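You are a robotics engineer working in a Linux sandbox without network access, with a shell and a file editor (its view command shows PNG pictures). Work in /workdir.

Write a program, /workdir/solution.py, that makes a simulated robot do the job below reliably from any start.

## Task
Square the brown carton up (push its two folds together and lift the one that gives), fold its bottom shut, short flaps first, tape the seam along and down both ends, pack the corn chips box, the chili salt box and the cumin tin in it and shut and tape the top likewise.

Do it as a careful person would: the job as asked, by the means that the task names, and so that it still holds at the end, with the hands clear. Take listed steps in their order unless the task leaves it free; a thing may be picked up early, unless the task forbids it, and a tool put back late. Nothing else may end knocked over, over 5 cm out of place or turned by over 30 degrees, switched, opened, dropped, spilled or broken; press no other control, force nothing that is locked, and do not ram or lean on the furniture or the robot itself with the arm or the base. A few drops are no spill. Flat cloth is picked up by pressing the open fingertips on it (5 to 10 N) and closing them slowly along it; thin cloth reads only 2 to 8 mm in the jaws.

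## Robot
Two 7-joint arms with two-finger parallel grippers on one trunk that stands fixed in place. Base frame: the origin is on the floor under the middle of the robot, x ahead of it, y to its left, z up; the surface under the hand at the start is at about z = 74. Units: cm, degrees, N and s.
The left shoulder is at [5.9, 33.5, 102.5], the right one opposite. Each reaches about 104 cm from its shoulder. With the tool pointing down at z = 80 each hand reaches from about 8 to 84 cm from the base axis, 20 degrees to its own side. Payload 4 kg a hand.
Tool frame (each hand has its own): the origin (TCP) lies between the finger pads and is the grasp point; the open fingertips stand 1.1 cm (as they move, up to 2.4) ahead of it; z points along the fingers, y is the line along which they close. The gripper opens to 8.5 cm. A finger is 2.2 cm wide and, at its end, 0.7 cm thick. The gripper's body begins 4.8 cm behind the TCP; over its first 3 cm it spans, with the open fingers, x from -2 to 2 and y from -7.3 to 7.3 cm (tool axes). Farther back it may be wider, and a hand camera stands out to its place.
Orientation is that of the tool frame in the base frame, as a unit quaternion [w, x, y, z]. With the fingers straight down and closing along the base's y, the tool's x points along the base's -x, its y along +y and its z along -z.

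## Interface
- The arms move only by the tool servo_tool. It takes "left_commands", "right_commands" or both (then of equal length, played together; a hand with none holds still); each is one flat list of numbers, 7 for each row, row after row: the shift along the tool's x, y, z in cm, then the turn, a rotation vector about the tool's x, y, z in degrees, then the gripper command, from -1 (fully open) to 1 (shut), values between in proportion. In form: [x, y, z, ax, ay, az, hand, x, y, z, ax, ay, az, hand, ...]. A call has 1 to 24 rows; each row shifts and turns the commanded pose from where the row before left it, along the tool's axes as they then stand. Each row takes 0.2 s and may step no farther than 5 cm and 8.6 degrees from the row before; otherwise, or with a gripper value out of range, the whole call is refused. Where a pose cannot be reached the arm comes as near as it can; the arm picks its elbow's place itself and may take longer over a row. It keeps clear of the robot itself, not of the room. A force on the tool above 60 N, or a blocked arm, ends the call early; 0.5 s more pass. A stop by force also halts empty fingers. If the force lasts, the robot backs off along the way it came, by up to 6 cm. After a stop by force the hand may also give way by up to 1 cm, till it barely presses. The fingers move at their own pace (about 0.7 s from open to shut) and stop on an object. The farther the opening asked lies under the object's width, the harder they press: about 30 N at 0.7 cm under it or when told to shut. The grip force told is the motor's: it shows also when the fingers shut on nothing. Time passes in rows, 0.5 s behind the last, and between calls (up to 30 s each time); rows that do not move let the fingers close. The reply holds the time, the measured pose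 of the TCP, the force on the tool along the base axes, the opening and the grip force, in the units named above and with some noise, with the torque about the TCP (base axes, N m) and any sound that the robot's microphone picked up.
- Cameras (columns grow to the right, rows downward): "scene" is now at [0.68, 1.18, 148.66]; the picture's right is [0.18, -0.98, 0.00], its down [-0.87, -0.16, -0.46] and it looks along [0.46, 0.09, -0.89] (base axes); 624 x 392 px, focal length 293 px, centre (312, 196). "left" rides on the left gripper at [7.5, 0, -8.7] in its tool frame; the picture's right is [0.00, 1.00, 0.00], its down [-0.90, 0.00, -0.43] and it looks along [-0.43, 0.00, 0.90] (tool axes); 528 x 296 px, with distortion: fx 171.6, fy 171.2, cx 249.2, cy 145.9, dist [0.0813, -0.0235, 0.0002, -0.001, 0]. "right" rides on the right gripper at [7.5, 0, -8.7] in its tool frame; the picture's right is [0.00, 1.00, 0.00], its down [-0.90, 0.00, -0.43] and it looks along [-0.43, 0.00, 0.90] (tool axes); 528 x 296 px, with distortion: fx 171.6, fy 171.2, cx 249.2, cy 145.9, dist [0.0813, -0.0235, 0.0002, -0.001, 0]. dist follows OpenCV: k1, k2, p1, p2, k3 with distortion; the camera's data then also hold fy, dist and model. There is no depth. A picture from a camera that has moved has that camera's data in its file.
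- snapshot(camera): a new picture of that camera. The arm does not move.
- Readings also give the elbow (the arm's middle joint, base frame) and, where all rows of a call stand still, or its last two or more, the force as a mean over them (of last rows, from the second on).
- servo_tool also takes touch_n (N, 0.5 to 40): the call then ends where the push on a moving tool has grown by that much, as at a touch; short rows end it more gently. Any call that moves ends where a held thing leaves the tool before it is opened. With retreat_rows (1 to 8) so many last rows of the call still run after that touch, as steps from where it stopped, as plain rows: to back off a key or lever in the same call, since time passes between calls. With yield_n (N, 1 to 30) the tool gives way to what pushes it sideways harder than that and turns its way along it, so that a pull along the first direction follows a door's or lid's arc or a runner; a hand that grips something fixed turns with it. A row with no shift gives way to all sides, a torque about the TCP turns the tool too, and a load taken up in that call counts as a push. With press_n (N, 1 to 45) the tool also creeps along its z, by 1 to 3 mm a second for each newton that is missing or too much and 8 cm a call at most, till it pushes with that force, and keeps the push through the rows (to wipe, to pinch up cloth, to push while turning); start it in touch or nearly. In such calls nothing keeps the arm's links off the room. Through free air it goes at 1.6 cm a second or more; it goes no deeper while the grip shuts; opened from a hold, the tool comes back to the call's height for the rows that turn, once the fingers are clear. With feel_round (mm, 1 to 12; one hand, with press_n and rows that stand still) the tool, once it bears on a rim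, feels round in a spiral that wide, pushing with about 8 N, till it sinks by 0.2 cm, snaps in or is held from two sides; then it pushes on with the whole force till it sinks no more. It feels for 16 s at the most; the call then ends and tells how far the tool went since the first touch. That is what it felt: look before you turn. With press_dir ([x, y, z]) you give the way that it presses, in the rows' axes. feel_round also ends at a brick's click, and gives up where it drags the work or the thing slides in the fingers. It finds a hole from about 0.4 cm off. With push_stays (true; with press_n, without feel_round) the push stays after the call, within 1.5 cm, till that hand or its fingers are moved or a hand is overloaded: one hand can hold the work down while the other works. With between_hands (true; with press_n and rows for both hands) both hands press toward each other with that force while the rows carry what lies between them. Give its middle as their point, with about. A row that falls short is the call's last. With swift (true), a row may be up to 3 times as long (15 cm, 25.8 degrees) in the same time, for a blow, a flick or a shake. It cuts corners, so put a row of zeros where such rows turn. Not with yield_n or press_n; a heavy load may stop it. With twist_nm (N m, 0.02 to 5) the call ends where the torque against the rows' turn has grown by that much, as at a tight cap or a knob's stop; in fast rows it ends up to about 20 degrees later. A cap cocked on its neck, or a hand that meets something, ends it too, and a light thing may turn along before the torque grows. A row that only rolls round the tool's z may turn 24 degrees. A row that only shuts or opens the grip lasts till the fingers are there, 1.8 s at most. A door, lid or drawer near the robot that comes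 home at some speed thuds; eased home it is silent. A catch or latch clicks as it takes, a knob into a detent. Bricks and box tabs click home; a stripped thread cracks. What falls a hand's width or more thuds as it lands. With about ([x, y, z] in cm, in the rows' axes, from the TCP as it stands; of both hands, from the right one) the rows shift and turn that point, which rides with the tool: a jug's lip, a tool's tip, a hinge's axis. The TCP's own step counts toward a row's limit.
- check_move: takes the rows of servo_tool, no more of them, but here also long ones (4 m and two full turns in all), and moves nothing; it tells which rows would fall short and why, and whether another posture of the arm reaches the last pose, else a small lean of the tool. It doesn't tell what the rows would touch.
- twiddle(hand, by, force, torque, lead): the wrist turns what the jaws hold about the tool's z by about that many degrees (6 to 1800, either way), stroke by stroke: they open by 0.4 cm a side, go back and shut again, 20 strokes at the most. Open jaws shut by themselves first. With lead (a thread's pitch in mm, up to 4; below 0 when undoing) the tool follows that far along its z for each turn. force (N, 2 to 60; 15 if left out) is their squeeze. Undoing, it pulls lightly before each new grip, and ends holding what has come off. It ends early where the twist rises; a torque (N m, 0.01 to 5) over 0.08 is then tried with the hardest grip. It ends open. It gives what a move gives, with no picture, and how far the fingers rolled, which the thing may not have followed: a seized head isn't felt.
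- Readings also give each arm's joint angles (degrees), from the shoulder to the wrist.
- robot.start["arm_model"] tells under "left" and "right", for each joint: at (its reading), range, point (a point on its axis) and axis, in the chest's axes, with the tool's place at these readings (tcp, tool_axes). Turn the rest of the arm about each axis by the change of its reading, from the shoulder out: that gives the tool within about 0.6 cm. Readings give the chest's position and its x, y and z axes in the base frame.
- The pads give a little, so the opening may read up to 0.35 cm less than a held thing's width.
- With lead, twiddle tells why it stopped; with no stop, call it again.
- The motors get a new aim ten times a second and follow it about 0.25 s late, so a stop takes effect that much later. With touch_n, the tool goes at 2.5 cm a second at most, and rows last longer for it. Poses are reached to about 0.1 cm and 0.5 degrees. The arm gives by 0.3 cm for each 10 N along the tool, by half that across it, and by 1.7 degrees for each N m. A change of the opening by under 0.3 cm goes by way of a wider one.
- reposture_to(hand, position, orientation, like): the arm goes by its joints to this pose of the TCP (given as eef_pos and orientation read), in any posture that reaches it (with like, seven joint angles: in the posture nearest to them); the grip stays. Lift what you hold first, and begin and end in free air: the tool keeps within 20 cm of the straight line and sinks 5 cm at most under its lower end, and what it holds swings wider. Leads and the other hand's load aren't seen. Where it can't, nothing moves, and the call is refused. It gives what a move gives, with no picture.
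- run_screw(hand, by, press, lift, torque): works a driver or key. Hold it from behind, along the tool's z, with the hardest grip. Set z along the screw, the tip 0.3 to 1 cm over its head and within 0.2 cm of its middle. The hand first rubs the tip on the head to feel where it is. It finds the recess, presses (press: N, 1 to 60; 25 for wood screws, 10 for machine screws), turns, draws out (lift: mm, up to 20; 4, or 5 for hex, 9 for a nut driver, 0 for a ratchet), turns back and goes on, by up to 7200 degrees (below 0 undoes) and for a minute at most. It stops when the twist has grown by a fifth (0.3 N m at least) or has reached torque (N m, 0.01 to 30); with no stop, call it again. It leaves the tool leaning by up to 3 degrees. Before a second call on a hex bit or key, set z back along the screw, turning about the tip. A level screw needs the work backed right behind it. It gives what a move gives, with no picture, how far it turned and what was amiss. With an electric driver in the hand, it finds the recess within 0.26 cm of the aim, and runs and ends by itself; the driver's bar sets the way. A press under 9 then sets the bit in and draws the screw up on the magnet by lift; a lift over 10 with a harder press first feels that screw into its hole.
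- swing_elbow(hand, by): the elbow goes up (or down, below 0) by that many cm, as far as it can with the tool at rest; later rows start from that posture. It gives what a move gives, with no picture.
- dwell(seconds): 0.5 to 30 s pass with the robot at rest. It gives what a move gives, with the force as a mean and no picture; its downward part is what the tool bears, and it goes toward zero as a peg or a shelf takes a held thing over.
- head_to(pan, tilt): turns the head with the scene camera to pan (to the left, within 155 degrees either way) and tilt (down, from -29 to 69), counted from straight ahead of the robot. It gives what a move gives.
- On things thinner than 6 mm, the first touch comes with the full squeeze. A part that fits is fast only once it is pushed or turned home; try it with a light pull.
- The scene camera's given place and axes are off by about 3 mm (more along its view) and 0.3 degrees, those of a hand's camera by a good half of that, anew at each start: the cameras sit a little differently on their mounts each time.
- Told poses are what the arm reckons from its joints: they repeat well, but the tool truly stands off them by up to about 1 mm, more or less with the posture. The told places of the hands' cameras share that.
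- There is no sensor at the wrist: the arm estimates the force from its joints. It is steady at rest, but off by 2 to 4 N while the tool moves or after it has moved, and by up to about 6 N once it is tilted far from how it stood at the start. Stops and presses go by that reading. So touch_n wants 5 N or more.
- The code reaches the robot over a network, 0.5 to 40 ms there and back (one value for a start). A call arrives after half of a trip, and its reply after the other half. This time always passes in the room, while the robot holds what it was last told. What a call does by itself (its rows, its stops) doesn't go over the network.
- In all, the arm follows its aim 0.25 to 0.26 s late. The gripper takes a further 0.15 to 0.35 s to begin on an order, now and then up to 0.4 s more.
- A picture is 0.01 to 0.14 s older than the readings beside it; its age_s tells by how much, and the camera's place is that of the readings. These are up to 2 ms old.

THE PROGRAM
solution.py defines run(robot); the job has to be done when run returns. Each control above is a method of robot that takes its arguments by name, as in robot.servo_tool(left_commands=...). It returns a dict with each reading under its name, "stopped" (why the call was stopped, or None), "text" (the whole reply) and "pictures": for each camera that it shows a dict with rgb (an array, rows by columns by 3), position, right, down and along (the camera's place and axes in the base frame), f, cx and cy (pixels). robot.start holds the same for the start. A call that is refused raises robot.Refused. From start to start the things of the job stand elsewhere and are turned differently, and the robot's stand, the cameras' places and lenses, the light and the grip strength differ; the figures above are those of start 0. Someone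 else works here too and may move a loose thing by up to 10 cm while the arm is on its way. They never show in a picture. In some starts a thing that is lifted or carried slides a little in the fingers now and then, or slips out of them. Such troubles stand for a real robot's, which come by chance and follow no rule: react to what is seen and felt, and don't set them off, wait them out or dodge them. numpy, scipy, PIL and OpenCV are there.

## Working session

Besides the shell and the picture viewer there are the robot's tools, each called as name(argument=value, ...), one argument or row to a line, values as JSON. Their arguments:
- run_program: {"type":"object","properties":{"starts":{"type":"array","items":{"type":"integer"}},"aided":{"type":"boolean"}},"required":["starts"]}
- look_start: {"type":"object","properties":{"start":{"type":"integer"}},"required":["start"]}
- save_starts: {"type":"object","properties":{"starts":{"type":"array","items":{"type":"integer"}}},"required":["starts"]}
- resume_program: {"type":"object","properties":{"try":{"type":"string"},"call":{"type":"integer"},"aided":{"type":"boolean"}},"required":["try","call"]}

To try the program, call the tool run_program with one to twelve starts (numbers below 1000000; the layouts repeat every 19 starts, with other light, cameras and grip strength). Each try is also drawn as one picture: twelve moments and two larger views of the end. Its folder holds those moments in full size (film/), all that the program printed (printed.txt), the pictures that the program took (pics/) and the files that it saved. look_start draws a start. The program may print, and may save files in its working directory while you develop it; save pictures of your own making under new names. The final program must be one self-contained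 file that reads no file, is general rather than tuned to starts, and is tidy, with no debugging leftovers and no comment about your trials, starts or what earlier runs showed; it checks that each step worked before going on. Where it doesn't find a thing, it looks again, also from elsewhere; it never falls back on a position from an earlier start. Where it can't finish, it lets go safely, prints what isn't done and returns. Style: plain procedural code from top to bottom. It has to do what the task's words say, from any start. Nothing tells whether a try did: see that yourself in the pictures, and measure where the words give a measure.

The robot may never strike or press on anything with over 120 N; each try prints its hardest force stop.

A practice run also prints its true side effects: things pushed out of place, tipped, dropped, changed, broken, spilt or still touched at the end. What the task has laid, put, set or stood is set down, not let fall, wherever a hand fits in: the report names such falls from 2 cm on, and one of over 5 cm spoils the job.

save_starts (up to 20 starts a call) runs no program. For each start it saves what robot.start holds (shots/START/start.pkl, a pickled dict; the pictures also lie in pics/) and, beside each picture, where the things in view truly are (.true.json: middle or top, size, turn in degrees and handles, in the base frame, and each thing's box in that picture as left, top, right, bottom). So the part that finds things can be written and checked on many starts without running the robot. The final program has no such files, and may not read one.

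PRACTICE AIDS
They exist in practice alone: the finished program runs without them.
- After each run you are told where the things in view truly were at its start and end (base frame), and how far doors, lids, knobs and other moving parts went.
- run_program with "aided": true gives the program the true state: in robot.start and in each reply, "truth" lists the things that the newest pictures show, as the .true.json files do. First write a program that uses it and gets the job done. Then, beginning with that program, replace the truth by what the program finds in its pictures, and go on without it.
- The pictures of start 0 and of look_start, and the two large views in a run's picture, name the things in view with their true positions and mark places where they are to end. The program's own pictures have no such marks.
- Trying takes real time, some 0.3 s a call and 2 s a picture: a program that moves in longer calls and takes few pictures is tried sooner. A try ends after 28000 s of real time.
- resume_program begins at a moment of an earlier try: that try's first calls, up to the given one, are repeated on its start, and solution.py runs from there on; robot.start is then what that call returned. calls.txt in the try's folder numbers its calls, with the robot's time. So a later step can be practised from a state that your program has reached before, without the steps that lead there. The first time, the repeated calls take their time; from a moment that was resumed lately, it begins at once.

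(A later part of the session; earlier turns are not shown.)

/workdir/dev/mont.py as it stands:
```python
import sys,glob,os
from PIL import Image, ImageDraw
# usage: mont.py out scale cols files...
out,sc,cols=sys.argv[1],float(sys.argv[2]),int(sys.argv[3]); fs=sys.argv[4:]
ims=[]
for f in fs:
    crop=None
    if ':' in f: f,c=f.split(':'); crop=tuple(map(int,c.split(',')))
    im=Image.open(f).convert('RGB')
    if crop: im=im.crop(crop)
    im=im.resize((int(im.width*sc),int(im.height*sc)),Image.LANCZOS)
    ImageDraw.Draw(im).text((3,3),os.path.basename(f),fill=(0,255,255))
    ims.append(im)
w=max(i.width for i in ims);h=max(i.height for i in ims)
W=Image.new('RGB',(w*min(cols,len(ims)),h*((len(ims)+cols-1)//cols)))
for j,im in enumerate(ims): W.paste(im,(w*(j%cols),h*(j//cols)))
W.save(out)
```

run_program(
  starts=[20,21,25,28,29,30],
  aided=true,
)

```text
start 20: the program ran to its end; ended at 957 s after 557 calls; force stops 0; side effects: none; picture: runs/051_start20/film.png
truly, at the start (base frame, cm): brown carton middle [44.2, -17.1, 74.2], turned -86.0 degrees; corn chips box middle [45.7, 9.2, 76.0], turned 28.0 degrees; brown carton inside top [39.8, -17.4, 81.8], turned -86.0 degrees; chili salt box middle [61.3, 1.7, 75.8], turned -126.0 degrees; cumin tin middle [48.7, -0.8, 75.9], turned 165.0 degrees; brown carton back wall middle [45.2, -32.0, 75.1], turned to 178.0 degrees (shut 90.0, open 0.0); brown carton back top flap middle [54.1, -31.5, 75.1], turned to 0.0 degrees (shut 90.0, open 0.0); brown carton back bottom flap middle [36.3, -32.6, 75.1], turned to 0.0 degrees (shut 90.0, open 0.0); brown carton left wall middle [44.0, -13.6, 74.8], turned to 2.0 degrees (shut 90.0, open 0.0); brown carton front top flap middle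 [53.1, -16.5, 74.2], turned to 0.0 degrees (shut 90.0, open 0.0); brown carton front bottom flap middle [35.4, -17.6, 74.2], turned to 0.0 degrees (shut 90.0, open 0.0); brown carton left top flap middle [52.5, -13.0, 74.8], turned to 0.0 degrees (shut 90.0, open 0.0); brown carton left bottom flap middle [35.5, -14.1, 74.8], turned to 0.0 degrees (shut 90.0, open 0.0); red tape gun middle [54.8, -52.2, 76.9], turned 25.0 degrees
truly, at the end (base frame, cm): brown carton middle [52.8, -27.6, 75.1], turned -130.0 degrees; corn chips box middle [40.1, -17.1, 76.2], turned 138.0 degrees; chili salt box middle [42.8, -19.4, 80.1], turned -40.0 degrees; cumin tin middle [37.3, -14.7, 80.0], turned 95.0 degrees; brown carton back bottom flap middle [45.0, -22.0, 85.8], turned to 53.1 degrees (shut 90.0, open 0.0); brown carton right bottom flap middle [43.2, -29.6, 81.9], turned to 90.9 degrees (shut 90.0, open 0.0); brown carton left bottom flap middle [52.6, -18.2, 81.6], turned to 88.5 degrees (shut 90.0, open 0.0); brown carton back wall middle [50.1, -26.2, 90.2], turned to 92.6 degrees (shut 90.0, open 0.0); brown carton left wall middle [58.6, -18.3, 82.7], turned to 87.4 degrees (shut 90.0, open 0.0); brown carton right wall middle [44.3, -35.5, 82.7], turned to 87.4 degrees (shut 90.0, open 0.0); brown carton left top flap middle [65.0, -23.6, 84.3], turned to -0.3 degrees (shut 90.0, open 0.0); brown carton right top flap middle [50.7, -40.8, 84.3], turned to 0.7 degrees (shut 90.0, open 0.0); brown carton back top flap middle [56.8, -31.8, 91.8], turned to 1.1 degrees (shut 90.0, open 0.0); brown carton front bottom flap middle [46.0, -21.9, 74.2], turned to 10.9 degrees (shut 90.0, open 0.0)
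truly, parts that move: brown carton back wall turns from 90 (shut) to 0 (open) degrees: 178 at the start, 47.3 to 178 on the way, 92.6 at the end; brown carton back top flap turns from 90 (shut) to 0 (open) degrees: 0 at the start, 0 to 2.2 on the way, 1.1 at the end; brown carton back bottom flap turns from 90 (shut) to 0 (open) degrees: 0 at the start, 0 to 90.6 on the way, 53.1 at the end; brown carton left wall turns from 90 (shut) to 0 (open) degrees: 2 at the start, 2 to 132.7 on the way, 87.4 at the end; brown carton front top flap turns from 90 (shut) to 0 (open) degrees: 0 at the start, -0.8 to 1 on the way, 0.5 at the end; brown carton front bottom flap turns from 90 (shut) to 0 (open) degrees: 0 at the start, 0 to 90.6 on the way, 10.9 at the end; brown carton left top flap turns from 90 (shut) to 0 (open) degrees: 0 at the start, -0.3 to 14.1 on the way, -0.3 at the end; brown carton left bottom flap turns from 90 (shut) to 0 (open) degrees: 0 at the start, 0 to 150 on the way, 88.5 at the end
missing ['leaflet']
   gun centre in its believed frame [ 0.1 -0.1 -0.1] w 2.2
   ! red tape gun moved [-0.2  0.   0.4] in right #24
   ! red tape gun moved [-0.2  0.   0.4] in right #229
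   gun centre in its believed frame [ 0.1 -0.1 -0.1] w 2.2
   ! red tape gun moved [ 0.2 -0.  -0.5] in right #240
LEFT stopped in row 5 (left hand): the held thing left the tool; the commanded pose is now the measured o 271
   ! red tape gun moved [ 0.3  0.3 -0.2] in right #294
   ! red tape gun moved [ 0.2  0.4 -0.2] in right #302
cut -28 [11.05, -0.28, -4.87] #306 t546 [35.3 -13.5 86.6] y-130 t90 wL90 [ 3  1 14] [-10 -10   8] 
   ! red tape gun moved [-0.5 -0.7  0.1] in right #307
   ! red tape gun moved [-0.2  0.   0.5] in right #315
  carton off by 4.2 cm 1 deg #406
not in view carton
   ! corn chips box moved [ 0.  -0.  -0.5] in left #509
   ! corn chips box moved [-0.2 -0.  -0.5] in left #513
   ! corn chips box moved [-0.   0.  -0.8] in left #533
   ! chili salt box moved [-0.   0.  -0.8] in left #533
   ! corn chips box moved [ 0.  -0.  -0.6] in left #535
   ! chili salt box moved [ 0.  -0.  -0.6] in left #535
   ! corn chips box moved [ 0.   0.  -0.6] in left #537
   ! chili salt box moved [ 0.   0.  -0.6] in left #537
  carton off by 14.7 cm 0 deg #557
  File "solution.py", line 1342, in whole
  File "solution.py", line 1333, in seal
  File "solution.py", line 1041, in fold_flaps
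  File "solution.py", line 896, in approach
<run_path>.Failed: the arms cannot work on the carton where it is

FAILED #557 t956 [52.8 -27.6 75.1] y-130 t11 wL87 [ 0 -1 -1] [-2  0  1]

start 21: the program ran to its end; ended at 501 s after 281 calls; force stops 0; side effects: carton back bottom is still touched; carton front bottom is still touched; tape gun is still touched; picture: runs/051_start21/film.png
truly, at the start (base frame, cm): brown carton middle [41.5, -22.9, 74.2], turned -99.0 degrees; corn chips box middle [29.4, 1.5, 76.0], turned 65.0 degrees; brown carton inside top [37.1, -22.2, 81.8], turned -99.0 degrees; chili salt box middle [50.6, 4.4, 75.8], turned -12.0 degrees; cumin tin middle [42.0, -4.7, 75.9], turned -28.0 degrees; red tape gun middle [41.6, -58.0, 76.9], turned 16.0 degrees; brown carton back top flap middle [47.8, -39.2, 75.1], turned to 0.0 degrees (shut 90.0, open 0.0); brown carton back wall middle [39.0, -37.7, 75.1], turned to 178.0 degrees (shut 90.0, open 0.0); brown carton left bottom flap middle [33.7, -18.1, 74.8], turned to 0.0 degrees (shut 90.0, open 0.0); brown carton back bottom flap middle [30.3, -36.3, 75.1], turned to 0.0 degrees (shut 90.0, open 0.0); brown carton left wall middle [42.1, -19.5, 74.8], turned to 2.0 degrees (shut 90.0, open 0.0); brown carton front top flap middle [50.3, -24.4, 74.2], turned to 0.0 degrees (shut 90.0, open 0.0); brown carton front bottom flap middle [32.7, -21.5, 74.2], turned to 0.0 degrees (shut 90.0, open 0.0); brown carton left top flap middle [50.4, -20.9, 74.8], turned to 0.0 degrees (shut 90.0, open 0.0)
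truly, at the end (base frame, cm): brown carton middle [34.2, -18.5, 86.6], turned -134.0 degrees; corn chips box middle [29.4, 1.5, 76.0], turned 65.0 degrees; brown carton inside top [39.8, -23.8, 91.1], turned -134.0 degrees; chili salt box middle [50.6, 4.4, 75.8], turned -12.0 degrees; cumin tin middle [42.0, -4.7, 75.9], turned -28.0 degrees; brown carton left bottom flap middle [44.8, -18.5, 91.2], turned to 91.4 degrees (shut 90.0, open 0.0); brown carton front bottom flap middle [37.0, -21.1, 91.7], turned to 90.4 degrees (shut 90.0, open 0.0); brown carton back bottom flap middle [42.5, -26.5, 91.7], turned to 90.4 degrees (shut 90.0, open 0.0); red tape gun middle [23.8, -39.4, 103.1], turned 44.0 degrees; brown carton left wall middle [47.5, -15.7, 86.6], turned to 89.7 degrees (shut 90.0, open 0.0); brown carton back wall middle [45.3, -29.2, 86.6], turned to 90.3 degrees (shut 90.0, open 0.0); brown carton right bottom flap middle [34.7, -29.1, 91.0], turned to 94.6 degrees (shut 90.0, open 0.0); brown carton left top flap middle [47.5, -15.8, 78.1], turned to 0.0 degrees (shut 90.0, open 0.0); brown carton right wall middle [32.0, -31.9, 86.6], turned to 89.7 degrees (shut 90.0, open 0.0); brown carton front top flap middle [34.2, -18.4, 77.8], turned to -0.8 degrees (shut 90.0, open 0.0); brown carton back top flap middle [45.1, -29.0, 77.8], turned to 2.7 degrees (shut 90.0, open 0.0)
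truly, parts that move: brown carton back top flap turns from 90 (shut) to 0 (open) degrees: 0 at the start, 0 to 3.2 on the way, 2.7 at the end; brown carton back wall turns from 90 (shut) to 0 (open) degrees: 178 at the start, 47.3 to 178 on the way, 90.3 at the end; brown carton left bottom flap turns from 90 (shut) to 0 (open) degrees: 0 at the start, 0 to 149 on the way, 91.4 at the end; brown carton back bottom flap turns from 90 (shut) to 0 (open) degrees: 0 at the start, 0 to 90.4 on the way, 90.4 at the end; brown carton left wall turns from 90 (shut) to 0 (open) degrees: 2 at the start, 2 to 132.7 on the way, 89.7 at the end; brown carton front top flap turns from 90 (shut) to 0 (open) degrees: 0 at the start, -1.1 to 1.4 on the way, -0.8 at the end; brown carton front bottom flap turns from 90 (shut) to 0 (open) degrees: 0 at the start, 0 to 90.4 on the way, 90.4 at the end; brown carton left top flap turns from 90 (shut) to 0 (open) degrees: 0 at the start, 0 to 0 on the way, 0 at the end
missing ['leaflet']
   gun centre in its believed frame [ 0.1 -0.1 -0.1] w 2.21
   ! carton leaflet moved [-0.3 11.2  0. ] in None #228
   ! red tape gun moved [ 0.  -0.   0.6] in right #252
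LEFT stopped in row 5 (left hand): the held thing left the tool; the commanded pose is now the measured o 254
   ! red tape gun moved [-0.2 -0.1 -0.5] in right #279
  File "solution.py", line 1337, in whole
  File "solution.py", line 1333, in seal
  File "solution.py", line 1156, in tape
  File "solution.py", line 1133, in meet_end
<run_path>.Failed: the roller does not meet the end of the carton

FAILED #281 t501 [34.2 -18.5 86.6] y-134 t90 wL90 [ 8  7 17] [-17 -14  14] rip rip, rip rip rip, rip rip, rip, rip rip, rip, rip rip rip

start 25: the program ran to its end; ended at 1215 s after 695 calls; force stops 0; side effects: none; picture: runs/051_start25/film.png
truly, at the start (base frame, cm): brown carton middle [40.3, -16.0, 74.2], turned -72.0 degrees; corn chips box middle [29.6, 9.3, 76.0], turned -116.0 degrees; brown carton inside top [36.1, -17.4, 81.8], turned -72.0 degrees; chili salt box middle [40.4, 11.7, 75.8], turned -113.0 degrees; cumin tin middle [52.6, 12.9, 75.9], turned -19.0 degrees; red tape gun middle [54.0, -49.4, 76.9], turned 12.0 degrees; brown carton back wall middle [45.1, -30.2, 75.1], turned to 178.0 degrees (shut 90.0, open 0.0); brown carton back top flap middle [53.5, -27.4, 75.1], turned to 0.0 degrees (shut 90.0, open 0.0); brown carton back bottom flap middle [36.7, -33.0, 75.1], turned to 0.0 degrees (shut 90.0, open 0.0); brown carton front top flap middle [48.8, -13.2, 74.2], turned to 0.0 degrees (shut 90.0, open 0.0); carton leaflet middle [70.8, -11.0, 87.3], turned -92.0 degrees; brown carton front bottom flap middle [31.9, -18.8, 74.2], turned to 0.0 degrees (shut 90.0, open 0.0); brown carton left wall middle [39.2, -12.7, 74.8], turned to 2.0 degrees (shut 90.0, open 0.0); brown carton left top flap middle [47.3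, -10.0, 74.8], turned to 0.0 degrees (shut 90.0, open 0.0); brown carton left bottom flap middle [31.2, -15.4, 74.8], turned to 0.0 degrees (shut 90.0, open 0.0)
truly, at the end (base frame, cm): brown carton middle [46.2, -20.6, 79.2], turned -130.0 degrees; cumin tin middle [47.5, 9.5, 76.6], turned 12.0 degrees; red tape gun middle [54.4, -50.0, 76.9], turned 11.0 degrees; brown carton right top flap middle [35.7, -21.3, 83.9], turned to 90.9 degrees (shut 90.0, open 0.0); brown carton right wall middle [33.2, -24.1, 79.2], turned to 90.3 degrees (shut 90.0, open 0.0); brown carton front top flap middle [43.3, -18.2, 84.3], turned to 90.0 degrees (shut 90.0, open 0.0); brown carton back top flap middle [37.5, -13.1, 84.3], turned to 90.4 degrees (shut 90.0, open 0.0)
truly, parts that move: brown carton back wall turns from 90 (shut) to 0 (open) degrees: 178 at the start, 46.2 to 178 on the way, 89.7 at the end; brown carton back top flap turns from 90 (shut) to 0 (open) degrees: 0 at the start, -99.4 to 90.4 on the way, 90.4 at the end; brown carton back bottom flap turns from 90 (shut) to 0 (open) degrees: 0 at the start, 0 to 90.5 on the way, 90 at the end; brown carton front top flap turns from 90 (shut) to 0 (open) degrees: 0 at the start, -94.7 to 90 on the way, 90 at the end; brown carton front bottom flap turns from 90 (shut) to 0 (open) degrees: 0 at the start, 0 to 90.5 on the way, 90 at the end; brown carton left wall turns from 90 (shut) to 0 (open) degrees: 2 at the start, 2 to 133.8 on the way, 90.3 at the end; brown carton left top flap turns from 90 (shut) to 0 (open) degrees: 0 at the start, 0 to 151.6 on the way, 91.7 at the end; brown carton left bottom flap turns from 90 (shut) to 0 (open) degrees: 0 at the start, 0 to 153.4 on the way, 89.7 at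 the end
missing []
   gun centre in its believed frame [ 0.1 -0.   0.1] w 2.2
   ! red tape gun moved [-0.2  0.   0.5] in right #221
   ! red tape gun moved [-0.3 -0.1 -0.3] in right #227
LEFT stopped in row 5 (left hand): the held thing left the tool; the commanded pose is now the measured o 258
cut -43 [11.99, -0.23, -5.32] #278 t500 [34.8 -10.8 86.6] y-131 t90 wL91 [ 1  3 17] [-2 -6 -6] snap
   ! red tape gun moved [0.5 0.2 0. ] in right #287
not in view carton
not in view carton
   ! chili salt box moved [-0.6 -0.1 -0.1] in left #470
   ! corn chips box moved [-0.   0.  -0.6] in left #471
   gun centre in its believed frame [-0.  -0.5  0.3] w 2.2
   ! red tape gun moved [-0.5  0.2  0.3] in right #602
   ! red tape gun moved [-0.4 -0.3  0.2] in right #604
   ! red tape gun moved [ 0.3 -0.3 -0.4] in right #605
LEFT stopped in row 4 (left hand): the held thing left the tool; the commanded pose is now the measured o 638
   ! red tape gun moved [ 0.4 -0.2 -0. ] in right #642
cut -46 [11.84, -0.12, -5.4] #658 t1160 [46.2 -20.6 79.2] y-130 t90 wL90 [-2  5 17] [-1 -4 -7] snap
   ! red tape gun moved [0.3 0.5 0.3] in right #668
DONE #695 t1214 [46.2 -20.6 79.2] y-130 t90  [ 0  0 -2] [ 2 -1 -1]

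start 28: the program ran to its end; ended at 618 s after 356 calls; force stops 1, the hardest at 80 N; side effects: carton leaflet is still touched; picture: runs/051_start28/film.png
truly, at the start (base frame, cm): brown carton middle [51.8, -14.3, 74.2], turned -88.0 degrees; corn chips box middle [32.9, -2.1, 76.0], turned -3.0 degrees; brown carton inside top [47.4, -14.4, 81.8], turned -88.0 degrees; chili salt box middle [38.0, 6.2, 75.8], turned -1.0 degrees; cumin tin middle [52.2, 7.2, 75.9], turned -15.0 degrees; brown carton back bottom flap middle [43.6, -29.6, 75.1], turned to 0.0 degrees (shut 90.0, open 0.0); brown carton back wall middle [52.5, -29.2, 75.1], turned to 178.0 degrees (shut 90.0, open 0.0); brown carton left bottom flap middle [43.2, -11.1, 74.8], turned to 0.0 degrees (shut 90.0, open 0.0); brown carton left wall middle [51.7, -10.8, 74.8], turned to 2.0 degrees (shut 90.0, open 0.0); brown carton back top flap middle [61.3, -28.9, 75.1], turned to 0.0 degrees (shut 90.0, open 0.0); brown carton front bottom flap middle [43.0, -14.6, 74.2], turned to 0.0 degrees (shut 90.0, open 0.0); brown carton left top flap middle [60.2, -10.4, 74.8], turned to 0.0 degrees (shut 90.0, open 0.0); red tape gun middle [51.9, -46.2, 76.9], turned -13.0 degrees; brown carton front top flap middle [60.7, -13.9, 74.2], turned to 0.0 degrees (shut 90.0, open 0.0)
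truly, at the end (base frame, cm): brown carton middle [34.5, -23.3, 86.6], turned -96.0 degrees; corn chips box middle [32.9, -2.1, 76.0], turned -3.0 degrees; brown carton inside top [42.1, -24.1, 91.1], turned -96.0 degrees; chili salt box middle [38.0, 6.2, 75.8], turned -1.0 degrees; cumin tin middle [52.2, 7.2, 75.9], turned -15.0 degrees; brown carton right bottom flap middle [41.3, -31.4, 91.1], turned to 93.2 degrees (shut 90.0, open 0.0); brown carton right wall middle [40.9, -35.2, 86.6], turned to 90.7 degrees (shut 90.0, open 0.0); brown carton front bottom flap middle [38.3, -23.7, 91.7], turned to 90.4 degrees (shut 90.0, open 0.0); brown carton back bottom flap middle [46.0, -24.4, 91.7], turned to 90.3 degrees (shut 90.0, open 0.0); brown carton back wall middle [49.8, -24.8, 86.6], turned to 89.3 degrees (shut 90.0, open 0.0); carton leaflet middle [74.6, -2.1, 87.3], turned -106.0 degrees; brown carton right top flap middle [40.9, -35.2, 78.2], turned to 0.0 degrees (shut 90.0, open 0.0); brown carton left bottom flap middle [43.0, -16.7, 91.3], turned to 91.0 degrees (shut 90.0, open 0.0); brown carton front top flap middle [34.5, -23.3, 77.8], turned to 0.3 degrees (shut 90.0, open 0.0); brown carton left wall middle [43.4, -12.9, 86.6], turned to 90.7 degrees (shut 90.0, open 0.0); brown carton left top flap middle [43.4, -12.9, 78.2], turned to -0.0 degrees (shut 90.0, open 0.0)
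truly, parts that move: brown carton back bottom flap turns from 90 (shut) to 0 (open) degrees: 0 at the start, 0 to 90.4 on the way, 90.3 at the end; brown carton back wall turns from 90 (shut) to 0 (open) degrees: 178 at the start, 47.3 to 178 on the way, 89.3 at the end; brown carton left bottom flap turns from 90 (shut) to 0 (open) degrees: 0 at the start, 0 to 149.6 on the way, 91 at the end; brown carton left wall turns from 90 (shut) to 0 (open) degrees: 2 at the start, 2 to 132.7 on the way, 90.7 at the end; brown carton back top flap turns from 90 (shut) to 0 (open) degrees: 0 at the start, 0 to 2.3 on the way, 1.3 at the end; brown carton front bottom flap turns from 90 (shut) to 0 (open) degrees: 0 at the start, 0 to 90.4 on the way, 90.4 at the end; brown carton left top flap turns from 90 (shut) to 0 (open) degrees: 0 at the start, 0 to 0 on the way, -0 at the end; brown carton front top flap turns from 90 (shut) to 0 (open) degrees: 0 at the start, -0.7 to 1.3 on the way, 0.3 at the end
missing ['leaflet']
   ! carton leaflet moved [1.3 0.2 0. ] in None #40
  carton off by 1.2 cm 2 deg #44
   ! red tape gun moved [-0.3  0.1  1.4] in right #212
   gun centre in its believed frame [ 0.4 -0.1 -1.1] w 2.21
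   ! red tape gun moved [ 0.1  0.  -0.7] in right #216
   ! red tape gun moved [ 0.  -0.  -0.5] in right #224
   ! red tape gun moved [-0.2  0.   0.5] in right #238
   gun centre in its believed frame [ 0.2 -0.1 -0.2] w 2.21
   ! carton leaflet moved [-2.8  4.2  0. ] in None #247
   ! carton leaflet moved [-2.7  2.5  0. ] in None #248
LEFT stopped in row 4 (left hand): the held thing left the tool; the commanded pose is now the measured o 278
cut -43 [12.39, -0.08, -5.25] #297 t522 [36.2 -12.9 86.6] y-130 t90 wL91 [ 0  1 19] [-3 -3 -3] snap
STOP reposture_to stopped (left hand): the force on the tool passed its limit at 80 N (the readings are from after the stop); the commanded pose is now the measured one
   ! carton leaflet moved [-6.2  4.6  0. ] in None #356
  File "solution.py", line 897, in approach
  File "solution.py", line 467, in take_up
  File "solution.py", line 435, in travel
  File "solution.py", line 417, in reposture
<run_path>.Failed: stopped (left hand): the force on the tool passed its limit at 80 N (the readings are from after the stop); the commanded pose is now the measured one

FAILED #356 t618 [34.5 -23.3 86.6] y-96 t90 wL91 [-1  0  2] [-1  1  0]

start 29: the program ran to its end; ended at 599 s after 339 calls; force stops 0; side effects: tape gun is still touched; picture: runs/051_start29/film.png
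truly, at the start (base frame, cm): brown carton middle [62.6, -6.6, 74.2], turned -56.0 degrees; corn chips box middle [52.7, 18.5, 76.0], turned -163.0 degrees; brown carton inside top [58.9, -9.1, 81.8], turned -56.0 degrees; chili salt box middle [40.1, -6.2, 75.8], turned 177.0 degrees; cumin tin middle [41.5, 5.2, 75.9], turned -131.0 degrees; brown carton back bottom flap middle [63.5, -24.0, 75.1], turned to 0.0 degrees (shut 90.0, open 0.0); brown carton back wall middle [70.9, -19.1, 75.1], turned to 178.0 degrees (shut 90.0, open 0.0); brown carton front bottom flap middle [55.2, -11.6, 74.2], turned to 0.0 degrees (shut 90.0, open 0.0); brown carton left bottom flap middle [53.5, -8.4, 74.8], turned to 0.0 degrees (shut 90.0, open 0.0); carton leaflet middle [79.2, 23.8, 87.3], turned -35.0 degrees; brown carton left wall middle [60.6, -3.7, 74.8], turned to 2.0 degrees (shut 90.0, open 0.0); brown carton back top flap middle [78.3, -14.1, 75.1], turned to 0.0 degrees (shut 90.0, open 0.0); brown carton left top flap middle [67.7, 1.0, 74.8], turned to 0.0 degrees (shut 90.0, open 0.0); brown carton front top flap middle [69.9, -1.7, 74.2], turned to 0.0 degrees (shut 90.0, open 0.0); red tape gun middle [89.2, -30.7, 76.9], turned 34.0 degrees
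truly, at the end (base frame, cm): brown carton middle [36.0, 1.3, 86.6], turned -126.0 degrees; corn chips box middle [52.7, 18.5, 76.0], turned -163.0 degrees; brown carton inside top [42.3, -3.2, 91.1], turned -126.0 degrees; chili salt box middle [68.1, 3.9, 75.8], turned 0.0 degrees; cumin tin middle [58.1, 10.0, 75.9], turned 0.0 degrees; red tape gun middle [37.7, -53.5, 102.6], turned -91.0 degrees; brown carton left bottom flap middle [46.7, 2.8, 91.2], turned to 91.9 degrees (shut 90.0, open 0.0); brown carton left wall middle [48.9, 5.9, 86.6], turned to 90.8 degrees (shut 90.0, open 0.0); brown carton front bottom flap middle [39.1, -0.9, 91.7], turned to 90.5 degrees (shut 90.0, open 0.0); brown carton back bottom flap middle [45.5, -5.3, 91.7], turned to 90.4 degrees (shut 90.0, open 0.0); brown carton right wall middle [35.8, -12.2, 86.6], turned to 90.8 degrees (shut 90.0, open 0.0); brown carton right bottom flap middle [38.0, -9.0, 91.1], turned to 92.9 degrees (shut 90.0, open 0.0)
truly, parts that move: brown carton back bottom flap turns from 90 (shut) to 0 (open) degrees: 0 at the start, 0 to 90.4 on the way, 90.4 at the end; brown carton back wall turns from 90 (shut) to 0 (open) degrees: 178 at the start, 46.6 to 178 on the way, 89.2 at the end; brown carton front bottom flap turns from 90 (shut) to 0 (open) degrees: 0 at the start, 0 to 90.5 on the way, 90.5 at the end; brown carton left bottom flap turns from 90 (shut) to 0 (open) degrees: 0 at the start, 0 to 150.8 on the way, 91.9 at the end; brown carton left wall turns from 90 (shut) to 0 (open) degrees: 2 at the start, 2 to 133.4 on the way, 90.8 at the end; brown carton back top flap turns from 90 (shut) to 0 (open) degrees: 0 at the start, 0 to 2.1 on the way, 0.9 at the end; brown carton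 left top flap turns from 90 (shut) to 0 (open) degrees: 0 at the start, 0 to 0 on the way, 0 at the end; brown carton front top flap turns from 90 (shut) to 0 (open) degrees: 0 at the start, -0.6 to 1.7 on the way, 0.8 at the end
missing []
   ! corn chips box moved [-0.   0.  -0.7] in left #161
   ! corn chips box moved [-0.   0.  -0.6] in left #163
   ! chili salt box moved [-0.   0.  -0.6] in left #163
   ! corn chips box moved [-0.  -0.  -0.6] in left #165
   ! chili salt box moved [-0.  -0.  -0.6] in left #165
   gun centre in its believed frame [-0.1 -0.1  0.4] w 2.21
LEFT stopped in row 4 (left hand): the held thing left the tool; the commanded pose is now the measured o 308
cut -43 [12.34, -0.29, -5.41] #327 t579 [36.2 1.2 86.6] y-126 t90 wL91 [-1  2 16] [ 1 -4 -2] snap
Traceback (most recent call last):
  File "solution.py", line 1267, in guarded
  File "solution.py", line 1337, in whole
  File "solution.py", line 1073, in lay_gun
  File "solution.py", line 470, in take_up
<run_path>.Failed: the arms find no way to their places

FAILED #339 t599 [36.0 1.3 86.6] y-126 t90 wL91 [-1  0 -2] [ 0  0 -3]

start 30: the program ran to its end; ended at 1241 s after 717 calls; force stops 0; side effects: none; picture: runs/051_start30/film.png
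truly, at the start (base frame, cm): brown carton middle [36.0, -11.1, 74.2], turned -64.0 degrees; corn chips box middle [37.9, 11.5, 76.0], turned -123.0 degrees; brown carton inside top [32.0, -13.1, 81.8], turned -64.0 degrees; chili salt box middle [56.2, 13.9, 75.8], turned -120.0 degrees; cumin tin middle [55.8, 22.9, 75.9], turned -86.0 degrees; brown carton back wall middle [42.6, -24.5, 75.1], turned to 178.0 degrees (shut 90.0, open 0.0); brown carton back top flap middle [50.6, -20.6, 75.1], turned to 0.0 degrees (shut 90.0, open 0.0); brown carton back bottom flap middle [34.7, -28.5, 75.1], turned to 0.0 degrees (shut 90.0, open 0.0); red tape gun middle [45.1, -44.3, 76.9], turned 8.0 degrees; brown carton front top flap middle [43.9, -7.2, 74.2], turned to 0.0 degrees (shut 90.0, open 0.0); carton leaflet middle [76.5, -17.3, 87.3], turned -90.0 degrees; brown carton left wall middle [34.4, -8.0, 74.8], turned to 2.0 degrees (shut 90.0, open 0.0); brown carton left top flap middle [42.0, -4.2, 74.8], turned to 0.0 degrees (shut 90.0, open 0.0); brown carton front bottom flap middle [28.0, -15.0, 74.2], turned to 0.0 degrees (shut 90.0, open 0.0); brown carton left bottom flap middle [26.8, -11.7, 74.8], turned to 0.0 degrees (shut 90.0, open 0.0)
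truly, at the end (base frame, cm): brown carton middle [46.1, -19.8, 79.2], turned -130.0 degrees; red tape gun middle [45.2, -44.3, 76.9], turned 20.0 degrees; brown carton right top flap middle [35.5, -20.5, 83.7], turned to 92.7 degrees (shut 90.0, open 0.0); brown carton right wall middle [33.0, -23.4, 79.2], turned to 89.9 degrees (shut 90.0, open 0.0); brown carton front top flap middle [43.2, -17.4, 84.3], turned to 90.5 degrees (shut 90.0, open 0.0); brown carton back top flap middle [37.2, -12.4, 84.3], turned to 90.5 degrees (shut 90.0, open 0.0)
truly, parts that move: brown carton back wall turns from 90 (shut) to 0 (open) degrees: 178 at the start, 47.2 to 178 on the way, 90.1 at the end; brown carton back top flap turns from 90 (shut) to 0 (open) degrees: 0 at the start, -41.6 to 90.5 on the way, 90.5 at the end; brown carton back bottom flap turns from 90 (shut) to 0 (open) degrees: 0 at the start, 0 to 90.5 on the way, 90 at the end; brown carton front top flap turns from 90 (shut) to 0 (open) degrees: 0 at the start, -45.1 to 90.5 on the way, 90.5 at the end; brown carton left wall turns from 90 (shut) to 0 (open) degrees: 2 at the start, 2 to 132.8 on the way, 89.9 at the end; brown carton left top flap turns from 90 (shut) to 0 (open) degrees: 0 at the start, 0 to 151.2 on the way, 92.6 at the end; brown carton front bottom flap turns from 90 (shut) to 0 (open) degrees: 0 at the start, 0 to 90.4 on the way, 90 at the end; brown carton left bottom flap turns from 90 (shut) to 0 (open) degrees: 0 at the start, 0 to 154.3 on the way, 90.4 at the end
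missing []
   ! red tape gun moved [-0.1  0.   1.4] in right #24
   gun centre in its believed frame [ 0.4 -0.  -1. ] w 2.2
   ! red tape gun moved [ 0.2 -0.  -0.6] in right #29
   ! red tape gun moved [ 0.1  0.  -0.4] in right #35
   gun centre in its believed frame [ 0.3 -0.1 -0. ] w 2.2
   ! red tape gun moved [-0.2 -0.1  0.4] in right #250
LEFT stopped in row 4 (left hand): the held thing left the tool; the commanded pose is now the measured o 281
cut -43 [12.53, 0.01, -5.32] #299 t525 [34.3 -10.5 86.6] y-130 t90 wL90 [ 2  1 16] [-1 -6 -4] snap
   ! chili salt box moved [-0.5  0.   0. ] in left #487
   ! corn chips box moved [-0.  -0.  -0.5] in left #488
   ! corn chips box moved [-0.  -0.  -0.7] in left #509
   ! chili salt box moved [-0.  -0.  -0.7] in left #509
   ! corn chips box moved [ 0.   0.1 -0.6] in left #511
   ! chili salt box moved [ 0.   0.1 -0.6] in left #511
   ! corn chips box moved [-0.  -0.  -0.6] in left #513
   ! chili salt box moved [-0.  -0.  -0.6] in left #513
   gun centre in its believed frame [ 0.2 -0.1 -0.1] w 2.2
   ! red tape gun moved [-0.2  0.   0.4] in right #634
LEFT stopped in row 4 (left hand): the held thing left the tool; the commanded pose is now the measured o 662
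cut -43 [12.39, -0.06, -5.16] #681 t1191 [46.1 -19.8 79.2] y-130 t90 wL90 [ 2  2 19] [-2 -6 -3] snap
DONE #717 t1241 [46.1 -19.8 79.2] y-130 t90  [ 0  0 -1] [ 2 -3  0]
```

View /workdir/runs/051_start20/film.png

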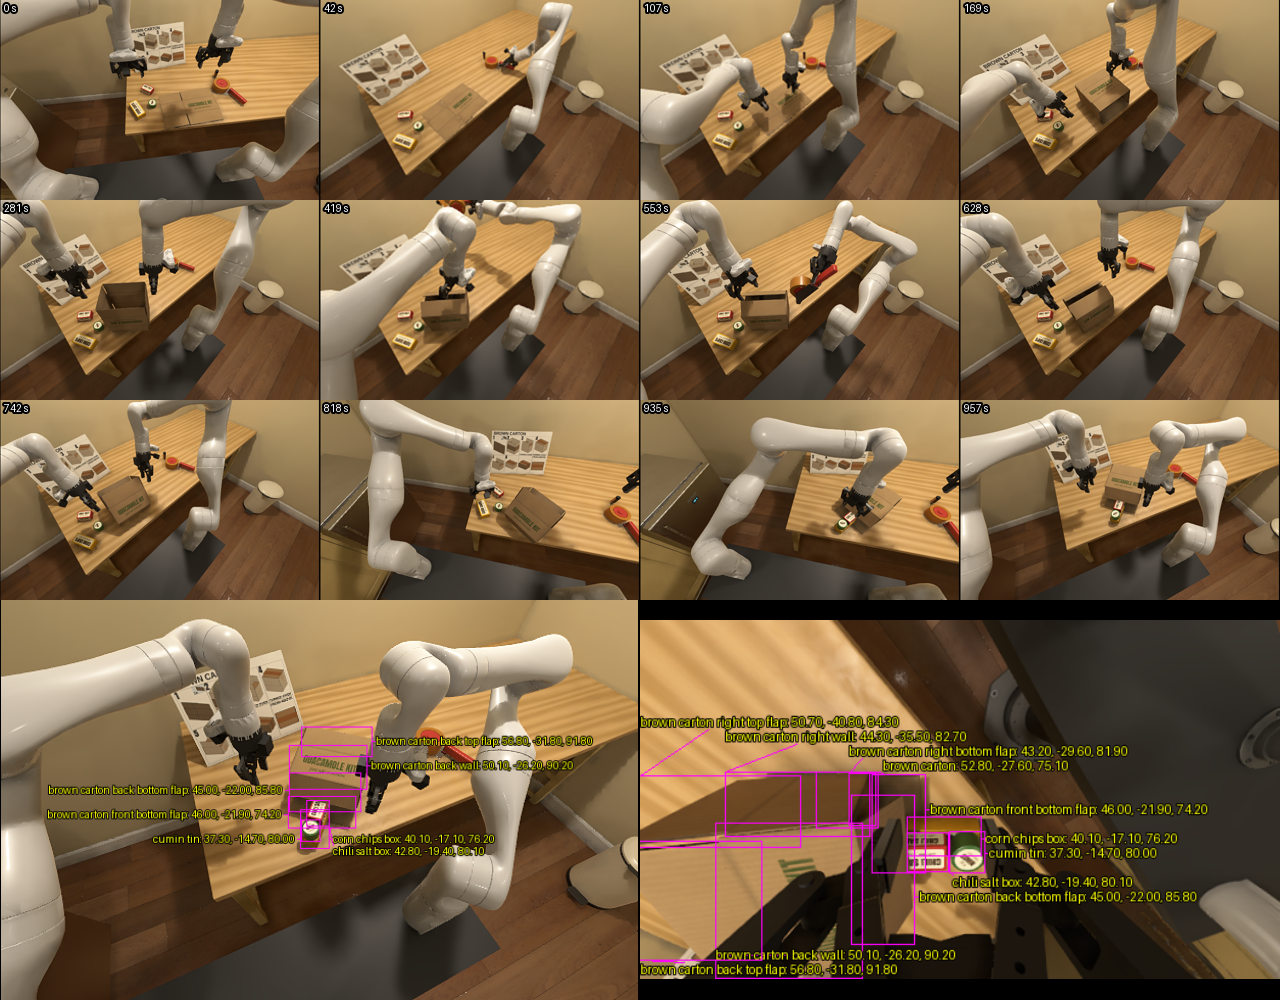

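```bash
cd /workdir; ls -ld --time-style=full-iso runs/051*; ls runs/051_start20/pics | grep png | tr '\n' ' '; sed -n '268,312p' runs/051_start20/calls.txt | cut -c1-200
```

```text
drwxr-xr-x 4 agent agent 4096 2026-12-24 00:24:41.720380780 +0000 runs/051_start20
drwxr-xr-x 4 agent agent 4096 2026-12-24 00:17:15.584359452 +0000 runs/051_start21
drwxr-xr-x 4 agent agent 4096 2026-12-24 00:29:29.428394535 +0000 runs/051_start25
drwxr-xr-x 4 agent agent 4096 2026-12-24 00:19:21.612365477 +0000 runs/051_start28
drwxr-xr-x 4 agent agent 4096 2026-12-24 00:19:03.456364609 +0000 runs/051_start29
drwxr-xr-x 4 agent agent 4096 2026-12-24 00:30:41.160397964 +0000 runs/051_start30
000_left.png 000_right.png 000_scene.png 011_scene.png 012_left.png 013_right.png 019_scene.png 020_left.png 021_right.png 026_right.png 044_scene.png 045_left.png 046_right.png 067_scene.png 068_left.png 069_right.png 085_scene.png 086_left.png 087_right.png 094_scene.png 095_left.png 096_right.png 113_scene.png 114_left.png 115_right.png 134_scene.png 135_left.png 136_right.png 145_scene.png 146_left.png 147_right.png 170_scene.png 171_left.png 172_right.png 179_scene.png 180_left.png 181_right.png 186_scene.png 187_left.png 188_right.png 205_scene.png 206_left.png 207_right.png 224_scene.png 225_left.png 226_right.png 243_scene.png 244_left.png 245_right.png 255_scene.png 256_left.png 257_right.png 261_right.png 274_scene.png 275_left.png 276_right.png 346_scene.png 347_left.png 348_right.png 365_scene.png 366_left.png 367_right.png 384_scene.png 385_left.png 386_right.png 393_scene.png 394_left.png 395_right.png 411_scene.png 412_left.png 413_right.png 421_scene.png 422_left.png 423_right.png 430_scene.png 431_left.png 432_right.png 441_scene.png 442_left.png 443_right.png 464_scene.png 465_left.png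 466_right.png 474_scene.png 475_left.png 476_right.png 488_scene.png 489_left.png 490_right.png 503_scene.png 504_left.png 505_right.png 513_scene.png 514_left.png 515_right.png 531_scene.png 532_left.png 533_right.png 539_scene.png 540_left.png 541_right.png 555_scene.png 556_left.png 557_right.png 563_scene.png 564_left.png 565_right.png 579_scene.png 580_left.png 581_right.png 593_scene.png 594_left.png 595_right.png 268 468.6 s servo_tool
269 469.9 s servo_tool
270 473.0 s servo_tool
271 474.4 s servo_tool
272 476.1 s servo_tool
273 478.8 s servo_tool
274 484.1 s servo_tool
275 488.9 s servo_tool
276 491.6 s servo_tool
277 492.9 s servo_tool
278 498.1 s servo_tool
279 499.4 s servo_tool
280 500.7 s servo_tool
281 506.1 s servo_tool
282 511.4 s servo_tool
283 512.1 s servo_tool
284 513.4 s servo_tool
285 514.6 s servo_tool
286 515.7 s servo_tool
287 516.8 s servo_tool
288 518.0 s servo_tool
289 519.1 s servo_tool
290 520.2 s servo_tool
291 521.3 s servo_tool
292 522.5 s servo_tool
293 523.6 s servo_tool
294 524.7 s servo_tool
295 525.8 s servo_tool
296 527.0 s servo_tool
297 528.1 s servo_tool
298 529.2 s servo_tool
299 532.4 s servo_tool
300 535.9 s servo_tool
301 537.6 s servo_tool
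302 539.3 s servo_tool
303 541.1 s servo_tool
304 542.8 s servo_tool
305 544.5 s servo_tool
306 546.2 s servo_tool
307 548.6 s servo_tool
308 550.5 s servo_tool
309 553.2 s servo_tool
310 553.3 s snapshot
311 553.3 s snapshot
312 553.3 s snapshot
```

```bash
cd /workdir; R=runs/051_start20/pics; python3 dev/mont.py view/a.png 1.2 3 $R/261_right.png $R/274_scene.png $R/276_right.png $R/346_scene.png $R/347_left.png $R/348_right.png; ls runs/051_start21/film; python3 dev/mont.py view/b.png 1 3 $(ls runs/051_start21/pics/*.png | tail -4) $(ls runs/051_start21/film/* | tail -2)
```

```text
00_0s.png
01_24s.png
02_55s.png
03_77s.png
04_133s.png
05_154s.png
06_200s.png
07_240s.png
08_306s.png
09_367s.png
10_456s.png
11_501s.png
```

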